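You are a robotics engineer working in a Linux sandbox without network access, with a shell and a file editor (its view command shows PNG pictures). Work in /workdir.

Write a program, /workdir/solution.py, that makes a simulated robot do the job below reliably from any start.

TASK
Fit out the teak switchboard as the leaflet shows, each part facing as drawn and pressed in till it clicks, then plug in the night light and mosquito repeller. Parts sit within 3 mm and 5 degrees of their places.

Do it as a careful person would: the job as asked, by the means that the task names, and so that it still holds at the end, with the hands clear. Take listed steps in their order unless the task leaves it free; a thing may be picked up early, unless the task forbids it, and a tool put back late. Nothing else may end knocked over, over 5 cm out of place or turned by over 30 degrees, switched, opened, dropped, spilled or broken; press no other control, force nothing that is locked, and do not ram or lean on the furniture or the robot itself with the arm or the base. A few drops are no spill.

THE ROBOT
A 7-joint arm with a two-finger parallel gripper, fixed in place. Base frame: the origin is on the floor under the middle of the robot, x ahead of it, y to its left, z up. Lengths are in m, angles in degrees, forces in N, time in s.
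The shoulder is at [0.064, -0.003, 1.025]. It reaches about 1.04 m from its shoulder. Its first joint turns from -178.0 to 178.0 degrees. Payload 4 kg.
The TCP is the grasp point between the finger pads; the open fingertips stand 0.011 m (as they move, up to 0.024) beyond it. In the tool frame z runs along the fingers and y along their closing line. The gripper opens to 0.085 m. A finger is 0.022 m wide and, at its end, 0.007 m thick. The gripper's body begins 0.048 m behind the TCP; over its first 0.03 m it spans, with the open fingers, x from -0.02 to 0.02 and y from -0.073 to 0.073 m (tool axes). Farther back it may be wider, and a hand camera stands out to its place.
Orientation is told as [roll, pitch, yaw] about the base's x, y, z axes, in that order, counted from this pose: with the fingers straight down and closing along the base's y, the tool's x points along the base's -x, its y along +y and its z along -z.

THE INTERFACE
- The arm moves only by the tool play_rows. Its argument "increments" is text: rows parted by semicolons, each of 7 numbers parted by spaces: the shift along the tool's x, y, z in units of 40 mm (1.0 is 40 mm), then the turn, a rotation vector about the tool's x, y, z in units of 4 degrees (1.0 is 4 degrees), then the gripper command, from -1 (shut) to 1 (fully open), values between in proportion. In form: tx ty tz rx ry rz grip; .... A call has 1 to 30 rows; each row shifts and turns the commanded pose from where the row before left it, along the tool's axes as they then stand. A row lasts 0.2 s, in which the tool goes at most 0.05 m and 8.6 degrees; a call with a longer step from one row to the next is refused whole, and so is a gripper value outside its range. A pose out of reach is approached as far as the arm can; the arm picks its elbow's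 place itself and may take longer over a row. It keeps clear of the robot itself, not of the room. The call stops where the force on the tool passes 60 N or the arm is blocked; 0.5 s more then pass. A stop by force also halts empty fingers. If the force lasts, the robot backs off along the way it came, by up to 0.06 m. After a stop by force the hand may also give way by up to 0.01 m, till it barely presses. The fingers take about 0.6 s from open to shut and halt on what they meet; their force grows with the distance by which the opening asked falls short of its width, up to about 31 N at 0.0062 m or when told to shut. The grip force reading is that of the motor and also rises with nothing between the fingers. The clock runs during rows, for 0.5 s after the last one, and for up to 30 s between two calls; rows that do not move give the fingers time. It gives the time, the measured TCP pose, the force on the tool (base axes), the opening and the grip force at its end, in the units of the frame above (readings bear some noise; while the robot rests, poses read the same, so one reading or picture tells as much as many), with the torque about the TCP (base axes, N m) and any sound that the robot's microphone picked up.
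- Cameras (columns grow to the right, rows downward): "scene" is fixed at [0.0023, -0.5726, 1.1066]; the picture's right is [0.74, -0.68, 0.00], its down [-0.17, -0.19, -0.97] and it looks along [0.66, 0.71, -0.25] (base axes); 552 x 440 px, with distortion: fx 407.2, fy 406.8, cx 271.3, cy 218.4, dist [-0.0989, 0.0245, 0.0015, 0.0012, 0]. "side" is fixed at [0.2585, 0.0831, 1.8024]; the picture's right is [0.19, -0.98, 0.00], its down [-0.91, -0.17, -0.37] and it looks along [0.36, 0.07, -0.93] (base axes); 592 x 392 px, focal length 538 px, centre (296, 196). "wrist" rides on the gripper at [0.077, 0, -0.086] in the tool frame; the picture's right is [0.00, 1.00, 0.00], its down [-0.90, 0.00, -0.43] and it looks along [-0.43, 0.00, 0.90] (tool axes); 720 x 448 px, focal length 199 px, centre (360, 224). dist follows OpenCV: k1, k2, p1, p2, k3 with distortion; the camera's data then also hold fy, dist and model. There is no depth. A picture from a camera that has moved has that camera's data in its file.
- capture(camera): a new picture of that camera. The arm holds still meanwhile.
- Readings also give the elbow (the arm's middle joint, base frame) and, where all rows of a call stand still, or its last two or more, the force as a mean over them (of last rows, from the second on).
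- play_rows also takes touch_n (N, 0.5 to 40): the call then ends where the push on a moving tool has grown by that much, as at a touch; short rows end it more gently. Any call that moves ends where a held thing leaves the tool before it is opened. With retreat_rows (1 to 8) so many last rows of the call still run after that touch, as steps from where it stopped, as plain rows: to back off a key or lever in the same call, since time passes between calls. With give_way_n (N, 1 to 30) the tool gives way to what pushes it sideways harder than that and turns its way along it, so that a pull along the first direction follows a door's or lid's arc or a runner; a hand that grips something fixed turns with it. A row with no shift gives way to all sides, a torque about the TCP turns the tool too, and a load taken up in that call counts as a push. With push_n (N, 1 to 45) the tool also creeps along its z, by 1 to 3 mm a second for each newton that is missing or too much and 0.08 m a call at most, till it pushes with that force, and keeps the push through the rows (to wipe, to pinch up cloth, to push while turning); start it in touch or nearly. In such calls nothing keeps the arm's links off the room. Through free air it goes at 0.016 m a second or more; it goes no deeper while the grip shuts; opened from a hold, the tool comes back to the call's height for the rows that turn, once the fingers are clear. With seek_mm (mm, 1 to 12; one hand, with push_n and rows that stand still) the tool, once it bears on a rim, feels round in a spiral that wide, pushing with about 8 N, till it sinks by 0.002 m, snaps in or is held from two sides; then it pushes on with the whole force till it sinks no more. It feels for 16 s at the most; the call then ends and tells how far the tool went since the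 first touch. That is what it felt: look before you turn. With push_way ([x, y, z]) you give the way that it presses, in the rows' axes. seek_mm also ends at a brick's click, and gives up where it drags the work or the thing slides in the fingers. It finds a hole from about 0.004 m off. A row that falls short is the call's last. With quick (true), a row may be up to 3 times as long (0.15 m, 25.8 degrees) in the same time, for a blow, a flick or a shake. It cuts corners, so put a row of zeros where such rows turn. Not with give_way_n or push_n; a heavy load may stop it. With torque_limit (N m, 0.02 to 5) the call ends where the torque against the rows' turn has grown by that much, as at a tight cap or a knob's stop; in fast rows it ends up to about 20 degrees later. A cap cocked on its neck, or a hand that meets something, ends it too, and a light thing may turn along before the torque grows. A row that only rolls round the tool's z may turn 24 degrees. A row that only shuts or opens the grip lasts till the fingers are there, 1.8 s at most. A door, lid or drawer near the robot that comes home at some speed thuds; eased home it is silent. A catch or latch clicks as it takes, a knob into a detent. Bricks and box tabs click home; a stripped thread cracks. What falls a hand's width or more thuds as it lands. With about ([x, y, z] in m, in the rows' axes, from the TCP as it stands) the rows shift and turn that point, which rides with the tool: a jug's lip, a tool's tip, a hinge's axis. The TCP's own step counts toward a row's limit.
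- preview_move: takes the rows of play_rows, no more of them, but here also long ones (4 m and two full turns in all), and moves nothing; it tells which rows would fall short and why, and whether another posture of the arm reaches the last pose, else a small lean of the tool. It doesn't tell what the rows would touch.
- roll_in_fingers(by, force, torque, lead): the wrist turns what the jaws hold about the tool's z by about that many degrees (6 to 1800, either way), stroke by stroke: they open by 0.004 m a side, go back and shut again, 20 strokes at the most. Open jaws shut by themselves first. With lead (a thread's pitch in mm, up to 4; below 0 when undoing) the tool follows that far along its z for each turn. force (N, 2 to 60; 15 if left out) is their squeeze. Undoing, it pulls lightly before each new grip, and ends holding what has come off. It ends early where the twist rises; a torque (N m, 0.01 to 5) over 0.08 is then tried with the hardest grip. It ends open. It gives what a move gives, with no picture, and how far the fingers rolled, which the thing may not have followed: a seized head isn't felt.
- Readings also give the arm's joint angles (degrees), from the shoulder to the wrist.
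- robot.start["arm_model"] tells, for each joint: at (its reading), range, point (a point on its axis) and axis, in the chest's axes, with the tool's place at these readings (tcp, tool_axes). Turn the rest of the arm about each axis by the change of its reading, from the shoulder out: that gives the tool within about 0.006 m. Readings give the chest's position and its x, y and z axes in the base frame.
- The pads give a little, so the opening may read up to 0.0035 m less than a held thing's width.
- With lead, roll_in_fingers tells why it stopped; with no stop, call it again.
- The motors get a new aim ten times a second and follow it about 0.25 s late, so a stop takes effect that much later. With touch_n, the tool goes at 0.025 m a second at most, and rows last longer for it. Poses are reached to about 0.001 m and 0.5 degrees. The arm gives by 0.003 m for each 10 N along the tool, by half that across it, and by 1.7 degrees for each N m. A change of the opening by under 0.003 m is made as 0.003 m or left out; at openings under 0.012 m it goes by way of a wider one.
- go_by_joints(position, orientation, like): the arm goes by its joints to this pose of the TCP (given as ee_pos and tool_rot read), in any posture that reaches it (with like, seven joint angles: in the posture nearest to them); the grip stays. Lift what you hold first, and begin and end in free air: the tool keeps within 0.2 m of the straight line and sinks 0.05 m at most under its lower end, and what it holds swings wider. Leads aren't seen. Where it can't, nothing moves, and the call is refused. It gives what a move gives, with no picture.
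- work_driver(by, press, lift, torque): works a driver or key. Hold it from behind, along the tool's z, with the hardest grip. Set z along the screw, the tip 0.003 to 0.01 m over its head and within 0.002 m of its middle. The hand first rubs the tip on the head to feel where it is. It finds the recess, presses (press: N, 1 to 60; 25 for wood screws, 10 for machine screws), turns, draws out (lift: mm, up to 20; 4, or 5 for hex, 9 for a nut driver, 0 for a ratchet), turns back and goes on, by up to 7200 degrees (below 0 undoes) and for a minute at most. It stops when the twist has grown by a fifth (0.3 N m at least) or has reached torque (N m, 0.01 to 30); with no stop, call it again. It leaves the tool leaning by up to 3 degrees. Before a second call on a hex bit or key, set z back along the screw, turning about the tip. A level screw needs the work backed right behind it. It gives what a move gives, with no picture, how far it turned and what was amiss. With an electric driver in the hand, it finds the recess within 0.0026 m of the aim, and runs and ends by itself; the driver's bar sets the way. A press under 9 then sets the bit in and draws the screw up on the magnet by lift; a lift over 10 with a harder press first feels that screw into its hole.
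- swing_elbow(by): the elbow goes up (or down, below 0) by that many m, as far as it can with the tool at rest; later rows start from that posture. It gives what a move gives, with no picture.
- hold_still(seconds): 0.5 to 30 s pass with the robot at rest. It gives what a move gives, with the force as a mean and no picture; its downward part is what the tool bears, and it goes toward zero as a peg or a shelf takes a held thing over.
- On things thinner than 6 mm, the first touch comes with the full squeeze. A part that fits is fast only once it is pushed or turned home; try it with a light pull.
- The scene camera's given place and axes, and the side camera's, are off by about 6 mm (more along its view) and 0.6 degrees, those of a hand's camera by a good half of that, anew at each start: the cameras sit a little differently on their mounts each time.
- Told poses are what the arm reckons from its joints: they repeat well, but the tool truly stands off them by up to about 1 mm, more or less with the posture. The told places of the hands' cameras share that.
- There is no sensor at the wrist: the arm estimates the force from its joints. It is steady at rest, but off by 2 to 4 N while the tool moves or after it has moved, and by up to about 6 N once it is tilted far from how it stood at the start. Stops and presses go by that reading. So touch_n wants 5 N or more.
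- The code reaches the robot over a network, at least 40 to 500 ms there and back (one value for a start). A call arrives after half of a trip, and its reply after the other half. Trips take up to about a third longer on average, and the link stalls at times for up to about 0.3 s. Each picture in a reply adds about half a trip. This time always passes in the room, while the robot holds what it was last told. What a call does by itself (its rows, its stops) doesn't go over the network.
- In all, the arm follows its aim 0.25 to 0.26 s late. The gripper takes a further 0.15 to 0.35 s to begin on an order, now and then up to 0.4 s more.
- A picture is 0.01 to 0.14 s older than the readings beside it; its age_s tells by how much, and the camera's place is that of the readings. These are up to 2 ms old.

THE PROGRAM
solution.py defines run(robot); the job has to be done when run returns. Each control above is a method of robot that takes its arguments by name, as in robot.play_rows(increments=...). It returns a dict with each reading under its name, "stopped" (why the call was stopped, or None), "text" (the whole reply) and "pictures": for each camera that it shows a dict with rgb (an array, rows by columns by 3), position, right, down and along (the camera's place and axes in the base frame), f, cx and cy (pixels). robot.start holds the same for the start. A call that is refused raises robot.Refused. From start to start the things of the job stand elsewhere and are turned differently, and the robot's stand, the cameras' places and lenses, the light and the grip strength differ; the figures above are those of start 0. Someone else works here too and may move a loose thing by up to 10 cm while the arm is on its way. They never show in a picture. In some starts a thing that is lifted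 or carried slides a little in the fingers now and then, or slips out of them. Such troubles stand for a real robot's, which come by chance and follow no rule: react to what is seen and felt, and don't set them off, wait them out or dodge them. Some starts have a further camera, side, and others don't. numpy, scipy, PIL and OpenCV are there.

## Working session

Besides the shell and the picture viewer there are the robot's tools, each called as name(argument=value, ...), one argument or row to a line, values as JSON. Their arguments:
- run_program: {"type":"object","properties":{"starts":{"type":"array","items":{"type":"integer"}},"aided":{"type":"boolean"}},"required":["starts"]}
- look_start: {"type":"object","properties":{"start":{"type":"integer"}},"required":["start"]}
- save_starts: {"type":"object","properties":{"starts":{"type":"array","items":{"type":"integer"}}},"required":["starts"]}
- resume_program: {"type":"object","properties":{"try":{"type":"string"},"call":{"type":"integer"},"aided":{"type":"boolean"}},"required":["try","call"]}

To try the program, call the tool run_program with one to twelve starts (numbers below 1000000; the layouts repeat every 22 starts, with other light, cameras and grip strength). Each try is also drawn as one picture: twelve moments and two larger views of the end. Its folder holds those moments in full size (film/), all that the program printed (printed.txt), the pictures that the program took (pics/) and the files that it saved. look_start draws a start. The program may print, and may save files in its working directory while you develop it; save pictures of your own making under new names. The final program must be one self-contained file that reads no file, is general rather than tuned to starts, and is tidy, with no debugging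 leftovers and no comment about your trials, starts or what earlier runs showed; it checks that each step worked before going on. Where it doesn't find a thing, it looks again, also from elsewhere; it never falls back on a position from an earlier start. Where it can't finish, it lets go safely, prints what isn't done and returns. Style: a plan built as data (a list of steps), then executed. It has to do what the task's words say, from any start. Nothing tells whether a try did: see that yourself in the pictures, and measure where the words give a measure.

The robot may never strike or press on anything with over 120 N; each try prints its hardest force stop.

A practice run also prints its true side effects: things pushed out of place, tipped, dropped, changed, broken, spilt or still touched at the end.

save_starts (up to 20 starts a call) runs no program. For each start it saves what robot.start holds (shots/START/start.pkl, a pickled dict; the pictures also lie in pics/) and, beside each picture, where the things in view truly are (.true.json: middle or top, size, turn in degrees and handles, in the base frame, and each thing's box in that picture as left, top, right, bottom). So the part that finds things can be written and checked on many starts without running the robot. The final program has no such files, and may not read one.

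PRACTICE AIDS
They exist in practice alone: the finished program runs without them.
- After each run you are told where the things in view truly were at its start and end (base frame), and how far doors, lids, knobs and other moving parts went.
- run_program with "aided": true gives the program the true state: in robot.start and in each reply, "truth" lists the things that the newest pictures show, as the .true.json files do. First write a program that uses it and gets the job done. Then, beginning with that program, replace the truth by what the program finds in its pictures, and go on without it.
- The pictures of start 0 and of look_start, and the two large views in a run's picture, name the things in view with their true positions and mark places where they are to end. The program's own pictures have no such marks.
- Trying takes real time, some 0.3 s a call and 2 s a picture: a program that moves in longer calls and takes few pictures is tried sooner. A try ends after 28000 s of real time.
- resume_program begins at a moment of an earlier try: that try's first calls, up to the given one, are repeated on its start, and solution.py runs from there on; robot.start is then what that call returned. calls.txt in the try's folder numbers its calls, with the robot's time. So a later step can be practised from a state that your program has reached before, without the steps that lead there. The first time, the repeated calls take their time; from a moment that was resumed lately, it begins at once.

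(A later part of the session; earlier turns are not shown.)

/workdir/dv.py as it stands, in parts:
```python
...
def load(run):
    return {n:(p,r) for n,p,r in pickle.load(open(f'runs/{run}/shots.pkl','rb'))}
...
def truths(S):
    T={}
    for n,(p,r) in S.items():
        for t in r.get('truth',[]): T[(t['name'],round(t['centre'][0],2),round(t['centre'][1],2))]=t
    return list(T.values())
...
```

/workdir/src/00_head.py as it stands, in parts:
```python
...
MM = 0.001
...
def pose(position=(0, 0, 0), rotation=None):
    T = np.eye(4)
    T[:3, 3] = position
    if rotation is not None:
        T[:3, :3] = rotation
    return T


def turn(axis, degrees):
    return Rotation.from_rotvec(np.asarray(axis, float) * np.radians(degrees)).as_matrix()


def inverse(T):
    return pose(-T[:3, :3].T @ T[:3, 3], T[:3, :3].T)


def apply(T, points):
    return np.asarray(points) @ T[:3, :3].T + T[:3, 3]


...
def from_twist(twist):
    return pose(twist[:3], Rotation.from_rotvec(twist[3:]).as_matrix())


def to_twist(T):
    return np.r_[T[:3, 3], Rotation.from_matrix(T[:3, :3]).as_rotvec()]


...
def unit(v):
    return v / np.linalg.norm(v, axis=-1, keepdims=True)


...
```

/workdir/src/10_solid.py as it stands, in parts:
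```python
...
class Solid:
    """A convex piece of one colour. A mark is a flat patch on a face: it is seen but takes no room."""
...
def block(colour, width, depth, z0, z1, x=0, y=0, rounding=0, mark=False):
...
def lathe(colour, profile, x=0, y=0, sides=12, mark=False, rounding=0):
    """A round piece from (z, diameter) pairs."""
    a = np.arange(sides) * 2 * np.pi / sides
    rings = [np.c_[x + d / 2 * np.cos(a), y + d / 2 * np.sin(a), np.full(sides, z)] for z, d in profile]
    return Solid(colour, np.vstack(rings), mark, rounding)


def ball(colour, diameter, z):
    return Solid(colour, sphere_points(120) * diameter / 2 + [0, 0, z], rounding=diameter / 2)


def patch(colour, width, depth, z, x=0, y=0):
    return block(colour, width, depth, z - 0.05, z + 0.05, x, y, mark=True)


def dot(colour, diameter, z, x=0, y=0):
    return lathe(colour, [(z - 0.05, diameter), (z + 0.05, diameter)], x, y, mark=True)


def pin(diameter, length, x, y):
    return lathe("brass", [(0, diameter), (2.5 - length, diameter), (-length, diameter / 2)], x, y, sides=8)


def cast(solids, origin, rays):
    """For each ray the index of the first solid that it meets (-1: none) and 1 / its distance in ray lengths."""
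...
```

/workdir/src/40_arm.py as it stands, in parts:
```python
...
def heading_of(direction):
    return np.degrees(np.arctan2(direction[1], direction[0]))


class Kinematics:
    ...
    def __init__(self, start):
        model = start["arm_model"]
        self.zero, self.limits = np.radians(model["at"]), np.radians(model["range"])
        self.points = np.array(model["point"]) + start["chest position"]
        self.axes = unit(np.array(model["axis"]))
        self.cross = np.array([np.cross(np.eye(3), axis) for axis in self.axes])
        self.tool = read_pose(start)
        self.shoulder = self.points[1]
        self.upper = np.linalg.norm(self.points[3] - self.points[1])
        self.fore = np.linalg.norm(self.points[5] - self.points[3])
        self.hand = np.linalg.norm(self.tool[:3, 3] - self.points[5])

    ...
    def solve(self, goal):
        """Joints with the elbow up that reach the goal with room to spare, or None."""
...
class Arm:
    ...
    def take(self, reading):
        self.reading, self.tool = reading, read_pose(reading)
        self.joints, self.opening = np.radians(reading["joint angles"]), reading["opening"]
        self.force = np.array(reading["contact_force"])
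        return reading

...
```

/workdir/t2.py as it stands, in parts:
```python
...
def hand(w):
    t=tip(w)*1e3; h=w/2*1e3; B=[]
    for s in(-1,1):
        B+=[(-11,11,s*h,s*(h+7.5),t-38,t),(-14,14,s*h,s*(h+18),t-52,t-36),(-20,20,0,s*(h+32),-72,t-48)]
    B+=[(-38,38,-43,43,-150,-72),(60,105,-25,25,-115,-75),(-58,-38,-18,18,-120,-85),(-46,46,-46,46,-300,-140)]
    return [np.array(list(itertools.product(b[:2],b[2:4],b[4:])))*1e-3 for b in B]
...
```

```bash
cd /workdir
cat > src/15_models.py <<'E'
class Model:
    """A rigid thing made of solids; the first solid is the one whose colour gives it away."""

    def __init__(self, solids, symmetry=1, lookalikes=1):
        self.solids = solids
        self.points = np.vstack([s.points for s in solids])
        self.middle = (self.points.min(0) + self.points.max(0)) / 2
        self.radius = np.linalg.norm(self.points - self.middle, axis=1).max()
        self.colours = sorted({COLOUR_NAMES.index(s.colour) for s in solids})
        self.same = [pose(rotation=turn(Z, 360 * i / symmetry)) for i in range(symmetry)]
        self.alike = [pose(rotation=turn(Z, 360 * i / lookalikes)) for i in range(lookalikes)]

    @cached_property
    def silhouettes(self):
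        """For each of DIRECTIONS: evenly spread surface points seen from there, their colours, the area of each."""
        count, rng = 160, np.random.default_rng(0)
        across = np.linspace(-self.radius, self.radius, 44)
        points, colours, areas = [], [], []
        for direction in DIRECTIONS:
            u = unit(np.cross(direction, [0.3, 0.5, 0.8]))
            eye = self.middle + 0.2 * direction
            rays = (across[:, None, None] * u + across[None, :, None] * np.cross(direction, u)).reshape(-1, 3)
            rays = rays - 0.2 * direction
            index, nearness = cast(self.solids, eye, rays)
            seen = np.flatnonzero(index >= 0)
            chosen = rng.permutation(seen[np.linspace(0, len(seen) - 1, count).astype(int)])
            points.append(eye + rays[chosen] / nearness[chosen, None])
            colours.append([self.colours.index(COLOUR_NAMES.index(self.solids[i].colour)) for i in index[chosen]])
            areas.append(len(seen) * (across[1] - across[0]) ** 2)
        return np.array(points, np.float32), np.array(colours), np.array(areas)


DIRECTIONS = sphere_points(300)


def module(colour, width, *details, **turns):
    """A module: its origin is under the middle of its face plate, y is toward the back of the case."""
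    body = block("dark", width - 4, 37, -22, 0, rounding=1)
    return Model([block(colour, width, 45, 0, 14), body, *details], **turns)


def rocker():
    paddle = Solid("white", [[x, y, z] for x in (-7.5, 7.5) for y, z in ((-18, 13), (-18, 14.5), (18, 18), (18, 13))])
    lamp = Solid("red", [[x, y, 16.25 + y * 3.5 / 36 + z] for x in (-4.5, 4.5) for y in (8, 13) for z in (0, 0.1)], True)
    return module("white", 23, paddle, lamp, lookalikes=2)


def regulator():
    steps = [dot("blue", 2.4 + 0.9 * i, 14, -17 * np.cos(i * np.pi / 4), 17 * np.sin(i * np.pi / 4)) for i in range(5)]
    return module("ice", 47, lathe("steel", [(14, 6), (25, 6)], rounding=2), *steps, lookalikes=4)


MODELS = {
    "rocker": rocker(),
    "fuse module": module("brown", 23, dot("hole", 6, 14, 0, 13), dot("hole", 6, 14, 0, -13), symmetry=2),
    "indicator": module("red", 23, block("salmon", 14, 28, 14, 16), symmetry=2),
    "fan regulator": regulator(),
    "two-pin socket": module("yellow", 23, dot("hole", 5.6, 14, 0, 9.5), dot("hole", 5.6, 14, 0, -9.5), symmetry=2),
    "three-pin socket": module("white", 47, dot("hole", 7.6, 14, 0, 12), dot("hole", 5.6, 14, 9.5, -8),
                               dot("hole", 5.6, 14, -9.5, -8), lookalikes=4),
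    "cover frame": Model([block("cream", 312, 6.2, 0, 12, 0, 26.4), block("cream", 312, 6.2, 0, 12, 0, -26.4),
                          block("cream", 15, 59, 0, 12, 148.5), block("cream", 15, 59, 0, 12, -148.5)], symmetry=2),
    "regulator cap": Model([lathe("black", [(0, 25), (9, 26), (18, 26)], sides=20, rounding=8),
                            dot("hole", 7, 0)], symmetry=12),
    "fuse carrier": Model([block("white", 14, 34, 8, 24, rounding=2), block("white", 21, 42, 0, 8, rounding=2),
                           pin(5, 14, 0, 13), pin(5, 14, 0, -13)], symmetry=2),
    "night light": Model([ball("green", 33, 35), block("white", 22, 40, 0, 20, rounding=3),
                          pin(4.5, 14, 0, 9.5), pin(4.5, 14, 0, -9.5)], symmetry=2),
    "mosquito repeller": Model([block("orange", 40, 42, 0, 26, rounding=4),
                                lathe("white", [(26, 26), (34, 26)], sides=16, rounding=4),
                                pin(7, 16, 0, 12), pin(5, 14, 9.5, -8), pin(5, 14, -9.5, -8)], lookalikes=4),
}

# The board's origin is the middle of the case's top; x runs from the labelled end along the slots, y to the back.
SLOT_X = (-128, -102, -76, -50, -12, 26, 52, 78, 116)
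MAT_Z, TABLE_Z = -44, -56
CASE = Model([block("teak", 336, 88, MAT_Z, 0, rounding=1), patch("grey", 305, 61.4, 0),
              *(patch("slot", 44.8 if i in (4, 8) else 20.8, 38.8, 0.1, x) for i, x in enumerate(SLOT_X))])
BENCH = Model([block("mat", 880, 340, TABLE_Z, MAT_Z, 0, -20),
               block("table", 1500, 600, TABLE_Z - 30, TABLE_Z, -70, 50),
               *(block("pine", 52, 52, MAT_Z, MAT_Z + 16, x, 42) for x in (-255, 245, 330)),
               *(block("teak", 10, 70, MAT_Z, MAT_Z + 8, x, -130) for x in (-92, 92))])
SURROUNDINGS = Model([Solid("other", [[x, y, z] for x in (-245, 245) for y, z in ((160, -56), (340, 214), (370, -56))]),
                      block("other", 260, 400, TABLE_Z, 38, -615, 53, rounding=10)])


def fingertip(opening):
    """How far the fingertips stand beyond the TCP: they swing forward as they shut."""
    return np.sqrt(0.05715 ** 2 - (opening / 2 - 0.005) ** 2) - 0.0327


def hand_boxes(opening):
    """The hand as boxes (x0, x1, y0, y1, z0, z1) in the tool's axes; the first two are the fingers."""
    h, t = opening / 2 / MM, fingertip(opening) / MM
    half = [(-11, 11, h, h + 7.5, t - 38, t), (-14, 14, h, h + 17, t - 52, t - 37), (-20, 20, 0, h + 31, -70, t - 48)]
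    mirrored = [box for x0, x1, y0, y1, z0, z1 in half for box in ((x0, x1, y0, y1, z0, z1), (x0, x1, -y1, -y0, z0, z1))]
    return mirrored + [(-20, 20, -73, 73, -105, -60), (-36, 36, -38, 38, -145, -78), (-55, -36, -24, 24, -120, -82),
                       (62, 99, -18, 18, -114, -79), (36, 82, -46, 46, -165, -138), (-44, 44, -44, 44, -330, -145)]


def hand_model(opening, margin):
    """What of the hand shows in its camera's pictures, grown by a margin (mm)."""
    boxes = hand_boxes(opening)[:8]
    grown = [np.add(box, np.tile([-margin, margin], 3) * (1 if i < 2 else 2)) for i, box in enumerate(boxes)]
    return Model([Solid("hand", list(itertools.product(b[:2], b[2:4], b[4:]))) for b in grown])


class Thing:
    """A model at a pose."""

    def __init__(self, name, model, at):
        self.name, self.model, self.pose = name, model, at

    @property
    def middle(self):
        return apply(self.pose, self.model.middle)

    def at(self, new_pose):
        return Thing(self.name, self.model, new_pose)


E
cat > src/12_colour.py <<'E'
# For each material: its colour in a picture balanced on the wooden mat, the least and the most light on it,
# and how much gloss may whiten it.
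COLOURS = {
    "white": ((228, 224, 220), 0.55, 1.15, 0), "ice": ((205, 215, 225), 0.55, 1.2, 15),
    "dark": ((72, 70, 72), 0.3, 1.35, 5), "black": ((42, 40, 40), 0.5, 1.5, 20),
    "hole": ((55, 50, 45), 0.2, 2.2, 0), "steel": ((170, 165, 160), 0.5, 1.4, 0),
    "red": ((222, 28, 28), 0.5, 1.15, 40), "salmon": ((240, 115, 85), 0.55, 1.1, 20),
    "brown": ((160, 85, 55), 0.4, 1.2, 40), "yellow": ((215, 200, 125), 0.5, 1.15, 25),
    "blue": ((30, 60, 140), 0.5, 1.3, 80), "green": ((70, 190, 85), 0.45, 1.15, 30),
    "orange": ((245, 135, 50), 0.55, 1.1, 35), "brass": ((190, 145, 60), 0.3, 1.25, 30),
    "cream": ((245, 240, 205), 0.5, 1.1, 0), "teak": ((160, 100, 72), 0.35, 1.2, 30),
    "grey": ((85, 85, 88), 0.55, 1.3, 0), "slot": ((60, 48, 42), 0.15, 1.8, 0),
    "mat": ((178, 148, 112), 0.3, 1.2, 5), "pine": ((232, 180, 115), 0.4, 1.12, 10),
    "table": ((120, 155, 190), 0.35, 1.3, 25), "other": None, "hand": None,
}
COLOUR_NAMES = list(COLOURS)
OTHER, HAND = COLOUR_NAMES.index("other"), COLOUR_NAMES.index("hand")
LEVELS = 43


def colour_table():
    """The log likelihood of each material at each level of red, green and blue, over that of an odd pixel."""
    rgb = np.stack(np.meshgrid(*[np.arange(LEVELS) * 6.0 + 3] * 3, indexing="ij"), -1).reshape(-1, 3).astype("f")
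    rows = []
    for colour, least, most, gloss in filter(None, COLOURS.values()):
        total = 0
        for light, shine in itertools.product(np.linspace(least, most, 14), (0, 0.5, 1)):
            mean = np.minimum(np.array(colour) * light + gloss * shine, 250).astype("f")
            spread = 3.0 + 0.017 * mean.mean() + 0.025 * np.ptp(mean)
            off, way = rgb - mean, unit(mean)
            along = off @ way
            square = ((off ** 2).sum(1) - along ** 2) / spread ** 2 + along ** 2 / 12.0 ** 2
            total = total + (1 + square / 8) ** -5.5 / spread ** 2 * (1.5 - shine)
        rows.append(total / total.mean())
    rows += [0.3 * np.max(rows, axis=0)] * 2
    return np.log(np.array(rows, np.float32) + 2)


COLOUR_TABLE = colour_table()


E
cat > src/20_vision.py <<'E'
# ---------------------------------------------------------------- pictures

class View:
    """A picture of the hand camera, with the pose it was taken from."""

    def __init__(self, picture, tool, opening):
        self.rgb = picture["rgb"].astype(np.float32)
        self.focal, self.centre = picture["f"], np.array([picture["cx"], picture["cy"]]) - 0.5
        self.size = np.array(self.rgb.shape[1::-1])
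        u, _, vt = np.linalg.svd(np.c_[picture["right"], picture["down"], picture["along"]])
        self.told = self.camera = pose(picture["position"], u @ vt)
        self.tool, self.opening = tool, opening
        self.hand = Thing("hand", hand_model(opening, 5), tool)
        self.balance(np.ones(3))

    def correct(self, mount_error):
        self.camera = self.told @ mount_error
        self.hand = Thing("hand", hand_model(self.opening, 1.2), self.tool)

    def balance(self, gain):
        level = np.minimum(self.rgb * gain, 255 * gain.min()) * min(1, 1 / gain.min() ** 0.5)
        self.code = (np.minimum(level, 255) // 6).astype(np.int32) @ np.array([LEVELS ** 2, LEVELS, 1], np.int32)

    def balance_on_mat(self, things):
        mat = self.render(things, stride=6)[0] == COLOUR_NAMES.index("mat")
        pixels = self.rgb[::6, ::6][mat]
        if len(pixels) > 150:
            light = pixels.sum(1)
            lit = pixels[(light >= np.percentile(light, 45)) & (light <= np.percentile(light, 85))]
            self.balance(np.array(COLOURS["mat"][0]) / np.median(lit, axis=0))

    @property
    def eye(self):
        return self.camera[:3, 3]

    def project(self, points):
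        local = (points - self.eye) @ self.camera[:3, :3]
        return local[..., :2] / np.maximum(local[..., 2:], 1e-3) * self.focal + self.centre

    def depth(self, point):
        return (point - self.eye) @ self.camera[:3, 2]

    def inside(self, pixels, border=0):
        return np.all((pixels >= border) & (pixels < self.size - 1 - border), axis=-1)

    def trace(self, things, pixels):
        """What each pixel should show: its colour, its nearness (1 / depth), the thing and the solid."""
        rays = np.c_[(pixels - self.centre) / self.focal, np.ones(len(pixels))] @ self.camera[:3, :3].T
        ways = unit(rays)
        colour, nearness = np.full(len(rays), OTHER), np.zeros(len(rays))
        owner, piece = np.full(len(rays), -1), np.full(len(rays), -1)
        for number, thing in enumerate([*things, self.hand]):
            to = thing.middle - self.eye
            chosen = np.flatnonzero((ways @ to) ** 2 >= to @ to - thing.model.radius ** 2)
            if len(chosen):
                back = inverse(thing.pose)
                index, near = cast(thing.model.solids, apply(back, self.eye), rays[chosen] @ back[:3, :3].T)
                first = near > nearness[chosen]
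                chosen, index = chosen[first], index[first]
                colour[chosen] = np.array([COLOUR_NAMES.index(s.colour) for s in thing.model.solids])[index]
                nearness[chosen], owner[chosen], piece[chosen] = near[first], number, index
        return colour, nearness, owner, piece

    def render(self, things, low=(0, 0), high=None, stride=1):
        high = self.size if high is None else high
        u, v = np.meshgrid(np.arange(low[0], high[0], stride), np.arange(low[1], high[1], stride))
        return [layer.reshape(u.shape) for layer in self.trace(things, np.c_[u.ravel(), v.ravel()].astype(float))]

    def evidence(self, colour, expected, code):
        """How much better a colour explains these pixels than what is expected there."""
        usual = np.maximum(COLOUR_TABLE[expected, code], COLOUR_TABLE[COLOUR_NAMES.index("mat"), code] - 1.5)
        return np.clip(COLOUR_TABLE[colour, code] - usual, -4, 4) * (expected != HAND)


class Window:
    """The evidence for the colours of a model in the part of a picture around a point."""

    def __init__(self, view, model, point, others, reach=0.015):
        self.view, self.model = view, model
        corners = view.project(point + (model.radius + reach) * 1.1 * DIRECTIONS[::6])
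        self.low = np.clip(corners.min(0), 0, view.size - 2).astype(int)
        self.high = np.clip(corners.max(0), self.low + 2, view.size).astype(int)
        expected, self.nearness = view.render(others, self.low, self.high)[:2]
        code = view.code[self.low[1]:self.high[1], self.low[0]:self.high[0]]
        self.open = (expected != HAND) & (self.nearness * (view.depth(point) - 0.6 * model.radius) < 1)
        self.maps = np.array([view.evidence(c, expected, code) * self.open for c in model.colours])
        self.scale = view.focal / max(view.depth(point), 0.03)

    def blurred(self, blur):
        maps = [cv2.GaussianBlur(m, (0, 0), max(0.5, blur * self.scale)) for m in self.maps.astype(np.float32)]
        return np.pad(maps, ((0, 0), (1, 1), (1, 1)))

    def rough(self, maps, rotations, origins, count, shifts=np.zeros((1, 3))):
        """Evidence (times m^2) for many poses at once, each at several shifts, from a few surface points."""
        points, colours, areas = self.model.silhouettes
        middles = origins + rotations @ self.model.middle
        seen_from = (np.einsum("nij,ni->nj", rotations, self.view.eye - middles) @ DIRECTIONS.T).argmax(1)
        pixels = self.view.project(points[seen_from, :count] @ rotations.transpose(0, 2, 1) + origins[:, None])
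        pixels = (pixels - self.low + 1.5).astype(np.float32)
        layer = colours[seen_from, :count] * maps[0].size
        height, width = maps.shape[1:]
        scores = []
        for du, dv in self.view.project(middles.mean(0) + shifts) - self.view.project(middles.mean(0)):
            u = np.clip(pixels[..., 0] + np.float32(du), 0, width - 1).astype(np.int32)
            v = np.clip(pixels[..., 1] + np.float32(dv), 0, height - 1).astype(np.int32)
            scores.append(maps.take(layer + v * width + u).mean(1))
        return np.array(scores).T * areas[seen_from, None]

    def exact(self, thing):
        """Evidence and area (both times m^2) of the pixels that the thing would cover."""
        colour, nearness, owner, _ = self.view.render([thing], self.low, self.high)
        v, u = np.nonzero((owner == 0) & self.open & (nearness > 0.99 * self.nearness))
        if not len(u):
            return np.zeros(2)
        slant = self.view.depth(thing.middle) / np.linalg.norm(thing.middle - self.view.eye)
        gained = self.maps[np.searchsorted(self.model.colours, colour[v, u]), v, u]
        return np.array([gained.sum(), len(u)]) * slant / self.scale ** 2


# ---------------------------------------------------------------- fitting outlines

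def outline(thing, view, others):
    """Points on the thing's visible outlines: in its own frame, as pixels, their outward normals, their colours."""
    parts = []
    for number, solid in enumerate(thing.model.solids):
        world = apply(thing.pose, solid.points)
        depth, pixels = view.depth(world), view.project(world)
        if depth.min() < 0.005:
            continue
        a = cv2.convexHull(pixels.astype(np.float32), returnPoints=False)[:, 0]
        b = np.roll(a, -1)
        side = pixels[b] - pixels[a]
        length = np.linalg.norm(side, axis=1) + 1e-9
        ends = np.cumsum(length)
        step = max(2.0, ends[-1] / 400)
        along = np.arange(step / 2, ends[-1], step)
        k = np.searchsorted(ends, along)
        share = 1 - (ends[k] - along) / length[k]
        true_share = share * depth[a[k]] / (share * depth[a[k]] + (1 - share) * depth[b[k]])
        local = solid.points[a[k]] + true_share[:, None] * (solid.points[b[k]] - solid.points[a[k]])
        parts.append(np.c_[local, pixels[a[k]] + share[:, None] * side[k], side[k, ::-1] * [1, -1] / length[k, None],
                           np.full(len(k), number)])
    rows = np.vstack(parts) if parts else np.zeros((0, 8))
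    rows = rows[view.inside(rows[:, 3:5], 8)]
    pixels, normals = rows[:, 3:5], rows[:, 5:7]
    colour, nearness, owner, piece = (layer.reshape(2, -1) for layer in view.trace(
        [thing, *others], np.vstack([pixels - 1.2 * normals, pixels + 1.5 * normals])))
    good = (owner[0] == 0) & (piece[0] == rows[:, 7]) & (colour[0] != colour[1]) & (colour[1] != HAND)
    return rows[good, :3], pixels[good], normals[good], colour[0, good]


def find_edges(thing, view, others, reach):
    """Look across each outline for the true edge: the points (own frame), the edge's pixels and the normals."""
    points, pixels, normals, colours = outline(thing, view, others)
    if not len(points):
        return points, pixels, normals
    offsets = np.arange(-reach - 2, reach + 2.01, 0.5)
    line = (pixels[:, None] + offsets[:, None] * normals[:, None]).astype(np.float32)
    beside = (0.7 * normals[:, None, ::-1] * [1, -1]).astype(np.float32)
    profile = sum(cv2.remap(view.rgb, line + k * beside, None, cv2.INTER_CUBIC) for k in (-1, 0, 1)) / 3
    nearest = np.clip(np.rint(line).astype(int), 0, view.size - 1)
    likely = COLOUR_TABLE[colours[:, None], view.code[nearest[..., 1], nearest[..., 0]]]
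    step = np.linalg.norm(profile[:, 5:-1] - profile[:, 1:-5], axis=2)
    middle, offsets = step[:, 1:-1], offsets[4:-4]
    peak = (middle >= step[:, :-2]) & (middle >= step[:, 2:]) & (middle > 12)
    fitting = np.clip(likely[:, :-8] - likely[:, 8:], -1.5, 2.5)
    merit = np.where(peak, 0.5 * np.log(middle + 1) + 0.5 * fitting - 0.7 * (offsets / reach) ** 2, -np.inf)
    rows, k = np.flatnonzero(peak.any(1)), merit.argmax(1)[peak.any(1)]
    before, best, after = step[rows, k], step[rows, k + 1], step[rows, k + 2]
    found = offsets[k] + 0.25 * (before - after) / np.minimum(before - 2 * best + after, -1e-6)
    return points[rows], pixels[rows] + found[:, None] * normals[rows], normals[rows]


def edge_errors(view, at, edges):
    """Pixels between outline and edges, and how they grow with a twist of the thing and of the camera."""
    points, pixels, normals = edges
    relative = inverse(view.camera) @ at
    seen = apply(relative, points)
    flat = seen[:, :2] / seen[:, 2:]
    errors = ((flat * view.focal + view.centre - pixels) * normals).sum(1)
    slope = np.c_[normals, -(normals * flat).sum(1)] * view.focal / seen[:, 2:]
    own = slope @ relative[:3, :3]
    return errors, np.c_[own, np.cross(points, own)], -np.c_[slope, np.cross(seen, slope)]


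def edge_weights(errors, reach):
    """Stray edges count little, and since neighbours err alike a picture counts as some forty edge points."""
    return 1 / (1 + (errors / (0.25 * reach)) ** 2) / (0.15 * reach) ** 2 * min(1.0, 40 / max(len(errors), 1))


def spread(millimetres, degrees):
    return np.r_[np.multiply(millimetres, MM) * np.ones(3), np.radians(degrees) * np.ones(3)]


def fit(thing, views, others, sigma=spread(10, 20), frame=None, prior=None, reaches=(4, 3, 2, 2)):
    """Move a thing's outlines onto the edges in the views. It is held to a prior pose by sigma, in a frame's axes."""
    at = thing.pose
    prior = at if prior is None else prior
    axes = np.eye(3) if frame is None else frame[:3, :3].T @ prior[:3, :3]
    hold = np.kron(np.eye(2), axes) / sigma[:, None]
    for reach in reaches:
        found = [find_edges(thing.at(at), view, others, reach) for view in views]
        for _ in range(4):
            A, b = hold.T @ hold, -hold.T @ hold @ to_twist(inverse(prior) @ at)
            for view, edges in zip(views, found):
                errors, J, _ = edge_errors(view, at, edges)
                weighted = J.T * edge_weights(errors, reach)
                A, b = A + weighted @ J, b - weighted @ errors
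            at = at @ from_twist(np.linalg.solve(A, b))
    return thing.at(at)


def outline_share(thing, views, others):
    """The share of a thing's visible outlines that lie on edges."""
    close = total = 0
    for view in views:
        total += len(outline(thing, view, others)[0])
        close += np.sum(abs(edge_errors(view, thing.pose, find_edges(thing, view, others, 2))[0]) < 1.0)
    return close / max(total, 20)


def calibrate(case, views, others):
    """Fit the level case and the camera's error on its mount together; returns both."""
    at, mount, free = case.pose, np.eye(4), [0, 1, 2, 5]
    hold = np.diag(np.r_[np.zeros(4), spread(4, 0.5) ** -2])
    for reach in (12, 8, 5, 3, 2, 2):
        found = [find_edges(case.at(at), view, others, reach) for view in views]
        for _ in range(5):
            A, b = hold.copy(), -hold @ np.r_[np.zeros(4), to_twist(mount)]
            for view, edges in zip(views, found):
                errors, own, camera = edge_errors(view, at, edges)
                J = np.c_[own[:, free], camera]
                weighted = J.T * edge_weights(errors, reach) * 4
                A, b = A + weighted @ J, b - weighted @ errors
            step = np.linalg.solve(A + 1e-3 * np.eye(10), b)
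            at, mount = at @ from_twist(np.r_[step[:3], 0, 0, step[3]]), mount @ from_twist(step[4:])
            for view in views:
                view.camera = view.told @ mount
    return case.at(at), mount


# ---------------------------------------------------------------- finding things

Sighting = namedtuple("Sighting", "thing evidence match")
ANY_TURN = np.array([Rotation.align_vectors([d], [Z])[0].as_matrix() @ turn(Z, a)
                     for d in sphere_points(110) for a in range(0, 360, 20)])


def best_views(views, point, count):
    """The views that show a point best: near, from above, not behind the hand."""
    def merit(view):
        pixel = view.project(point)
        if not view.inside(pixel, 15) or view.trace([], pixel[None])[0][0] == HAND:
            return 0
        to = view.eye - point
        return to[2] / (to @ to)
    return [view for worth, view in sorted(((merit(v), v) for v in views), key=lambda p: -p[0])[:count] if worth > 0]


def judge(thing, windows):
    evidence, area = sum(window.exact(thing) for window in windows)
    return Sighting(thing, evidence / len(windows), evidence / max(area, 2e-4))


def climb(windows, at, shift, angle, rounds=9):
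    """Improve a pose by trying many small changes of it, less and less bold. Returns the pose and its evidence."""
    rng, middle = np.random.default_rng(1), windows[0].model.middle
    maps = [window.blurred(1.2 * MM) for window in windows]
    rotation, centre = at[:3, :3], apply(at, middle)
    for k in range(rounds):
        twists = rng.normal(size=(140, 6)) * spread(shift / MM, angle) * 0.76 ** k
        twists[0] = 0
        rotations = Rotation.from_rotvec(twists[:, 3:]).as_matrix() @ rotation
        origins = centre + twists[:, :3] - rotations @ middle
        scores = sum(w.rough(m, rotations, origins, 160)[:, 0] for w, m in zip(windows, maps))
        best = twists[np.argsort(-scores)[:7]].mean(0)
        rotation, centre = Rotation.from_rotvec(best[3:]).as_matrix() @ rotation, centre + best[:3]
    return pose(centre - rotation @ middle, rotation), scores.max() / len(windows)


def face(thing, views, others, windows):
    """Fit a thing in each of the turns that look alike. Returns the best, and its lead in evidence over the next."""
    fitted = fit(thing, views, others)
    turned = [fit(fitted.at(fitted.pose @ T), views, others, reaches=(3, 2)) for T in thing.model.alike[1:]]
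    ranked = sorted((judge(t, windows) for t in [fitted, *turned]), key=lambda s: -s.evidence)
    return ranked[0], ranked[0].evidence - ranked[1].evidence if turned else np.inf


def search(name, point, views, others, least=0.0):
    """The pose, in any turn, that best explains a spot of the part's main colour; None if it has too little."""
    model, views = MODELS[name], best_views(views, point, 4)
    if not views:
        return None
    windows = [Window(view, model, point, others, 0.025) for view in views]
    origins = point - ANY_TURN @ model.solids[0].middle
    shifts = np.array(list(itertools.product((-6, 0, 6), (-6, 0, 6), (-12, -4, 4)))) * MM
    scores = sum(w.rough(w.blurred(2.5 * MM), ANY_TURN, origins, 48, shifts) for w in windows)
    best, starts = scores.max(1), []
    if best.max() / len(views) <= least:
        return None
    for _ in range(5):
        k = best.argmax()
        starts.append(climb(windows, pose(origins[k] + shifts[scores[k].argmax()], ANY_TURN[k]), 4 * MM, 12))
        for T in model.same + model.alike:
            best[np.einsum("nij,ij->n", ANY_TURN, ANY_TURN[k] @ T[:3, :3]) > 1 + 2 * np.cos(0.7)] = -np.inf
    starts.sort(key=lambda s: -s[1])
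    fitted = [judge(fit(Thing(name, model, at), views, others), windows)
              for at, score in starts[:3] if score >= 0.85 * starts[0][1]]
    if not fitted:
        return None
    return face(max(fitted, key=lambda s: s.evidence).thing, views, others, windows)[0]


def spots(colour, views, backdrops, board, count):
    """Points over the table where the views agree on a colour that nothing known explains."""
    cell = 3 * MM
    x, y = np.meshgrid(np.arange(-0.52, 0.66, cell), np.arange(-0.28, 0.2, cell))
    heights = np.array([-42, -32, -22, -12, 0, 14]) * MM
    grid = apply(board, np.stack([np.stack([x, y, np.full_like(x, z)], -1) for z in heights]))
    total, weights = 0, 0
    for view, (expected, nearness) in zip(views, backdrops):
        pixels = view.project(grid)
        u, v = np.moveaxis(np.clip(pixels / 2, 0, view.size // 2 - 1).astype(int), -1, 0)
        to = view.eye - grid
        weight = (to[..., 2] / np.linalg.norm(to, axis=-1)) ** 3 * view.inside(pixels)
        weight *= (expected[v, u] != HAND) & (nearness[v, u] * (view.depth(grid) - 0.02) < 1)
        total = total + weight * view.evidence(COLOUR_NAMES.index(colour), expected, view.code[::2, ::2])[v, u]
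        weights = weights + weight
    layers = np.array([cv2.GaussianBlur(layer, (0, 0), 1.8) for layer in np.maximum(total / (weights + 0.2), -1)])
    strength, found = layers.max(0), []
    while len(found) < count and strength.max() > 0.25:
        row, column = np.unravel_index(strength.argmax(), strength.shape)
        found.append(grid[layers[:, row, column].argmax(), row, column])
        strength[np.hypot(x - x[row, column], y - y[row, column]) < 0.028] = -np.inf
    return found


def overlap(a, b):
    """Whether two things would stand in each other."""
    inside = apply(inverse(b.pose) @ a.pose, [s.middle for s in a.model.solids if not s.mark])
    boxes = [s for s in b.model.solids if not s.mark]
    return any(np.all(abs(inside - s.middle) < s.half + 2 * MM, axis=1).any() for s in boxes)


def find_parts(names, views, known, board):
    """Look for small parts of these names (one for each mention) among the known things; returns those found."""
    backdrops = [view.render(known, stride=2)[:2] for view in views]
    colours = [MODELS[name].solids[0].colour for name in names]
    places = {c: spots(c, views, backdrops, board, colours.count(c) + (5 if c == "white" else 2)) for c in set(colours)}
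    sightings = [search(name, point, views, known, least=4e-4) for name in sorted(set(names))
                 for point in places[MODELS[name].solids[0].colour]]
    wanted, found = list(names), []
    for thing, _, match in sorted(filter(None, sightings), key=lambda s: -s.evidence * max(s.match, 0)):
        if thing.name in wanted and match > 1.0 and not any(overlap(thing, t) or overlap(t, thing) for t in found):
            wanted.remove(thing.name)
            found.append(thing)
    return found


E
cat > lib.py <<'E'
import glob,pickle,time,sys,json
import dv
for f in sorted(glob.glob('/workdir/src/[0-9]*.py')): exec(compile(open(f).read(),f,'exec'))
np.set_printoptions(suppress=True,linewidth=170)
NAME={'rocker module':'rocker','fuse module':'fuse module','indicator module':'indicator','fan regulator module':'fan regulator','two-pin module':'two-pin socket','three-pin module':'three-pin socket','cover frame':'cover frame','porcelain fuse carrier':'fuse carrier','regulator cap':'regulator cap','night light':'night light','mosquito repeller':'mosquito repeller'}
MOUNT=pose([0.077,0,-0.086],np.c_[[0,1,0],[-0.9021,0,-0.4314],[-0.4314,0,0.9021]])
def views_of(run):
    S=dv.load(run); V={}
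    for n,(p,r) in S.items():
        if 'dist' in p: continue
        v=View(p,np.eye(4),r.get('opening',0.085)); V[n]=View(p,r.get('tool',v.told@inverse(MOUNT)),r.get('opening',0.085))
    return V,dv.truths(S)
def setup(run):
    V,T=views_of(run); fr=[t for t in T if t['name']=='cover frame'][0]
    B=pose(fr['centre'],turn(Z,fr['yaw']))@pose([0,0.13,0.03]); case=Thing('case',CASE,B)
    cv=[v for n,v in V.items() if n.startswith('case')]
    for v in cv: v.balance_on_mat([case,Thing('bench',BENCH,B)])
    case,H=calibrate(case,cv,[]); B=case.pose
    known=[case,Thing('bench',BENCH,B),Thing('sur',SURROUNDINGS,B),Thing('cover frame',MODELS['cover frame'],B@pose([0,-0.13,-0.036]))]
    for v in V.values(): v.correct(H); v.balance_on_mat(known)
    return V,T,known,H
def overlay(v,things,others=(),centre=None,half=60,sc=3):
    if centre is None: M=np.array([[sc,0,0],[0,sc,0.]]); size=tuple(int(x) for x in v.size*sc)
    else: u=v.project(centre); M=np.array([[sc,0,sc*(half-u[0])],[0,sc,sc*(half-u[1])]]); size=(int(2*half*sc),)*2
    im=cv2.warpAffine(v.rgb,M,size,flags=cv2.INTER_CUBIC).clip(0,255).astype('u1')
    for t in things:
        for q in outline(t,v,[o for o in [*things,*others] if o is not t])[1]@M[:,:2].T+M[:,2]: cv2.circle(im,(int(round(q[0])),int(round(q[1]))),1 if sc>2.5 else 0,(0,255,255),-1)
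    return im
def tw(T): return (to_twist(T)*[1e3,1e3,1e3,57.3,57.3,57.3]).round(2)
ALL=['rocker']*4+[n for n in MODELS if n not in('rocker','cover frame')]
E
cat > t3.py <<'E'
t=__import__('time').time()
from lib import *
print('import',time.time()-t)
for s in range(22,33):
    V,T,known,H=setup(f'009_start{s}')
    print(s,tw(H),known[0].pose[:3,3].round(4),round(heading_of(known[0].pose[:3,0]),2),round(outline_share(known[0],[V[f'case{i}'] for i in range(5)],[]),2))
print(time.time()-t)
dv.grid([overlay(V[n],known,sc=1.3) for n in ['sv0','sv3','sv6','case2']],2)
E
python3 t3.py
```

```text
import 3.542081117630005
22 [-0.58  0.21  0.48  0.09 -0.05  0.02] [0.7168 0.1395 0.7906] -90.22 0.96
23 [ 0.09  0.63 -0.94 -0.09  0.45 -0.76] [0.6679 0.1911 0.7904] -89.27 0.96
24 [-3.45 -0.12  2.19 -0.04 -0.05  0.46] [0.5672 0.1401 0.791 ] -90.05 0.96
25 [-0.12 -2.13 -2.84 -0.01  0.33  0.59] [0.6159 0.0889 0.7921] -90.55 0.96
26 [-0.79 -0.85  5.71 -0.07  0.06  0.04] [0.6679 0.0913 0.7909] -89.94 0.96
27 [-0.2   0.97  0.85  0.04 -0.   -0.01] [0.7167 0.0387 0.7912] -90.06 0.96
28 [-1.17  0.85 -2.25  0.09  0.15 -0.1 ] [0.6674 0.0907 0.7907] -89.91 0.98
29 [-0.11  0.49  6.83  0.01  0.19 -0.33] [0.718  0.1395 0.7906] -89.81 0.97
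30 [ 1.08 -0.15  1.6  -0.05  0.09  0.4 ] [0.5847 0.3592 0.7903] -45.3 0.96
31 [ 0.91  0.16  5.05  0.05 -0.31 -0.5 ] [0.6682 0.0409 0.7906] -89.43 0.97
32 [ 1.7   0.1  -0.58  0.17 -0.38  0.15] [0.6175 0.0899 0.7909] -90.11 0.95
31.857478380203247
```

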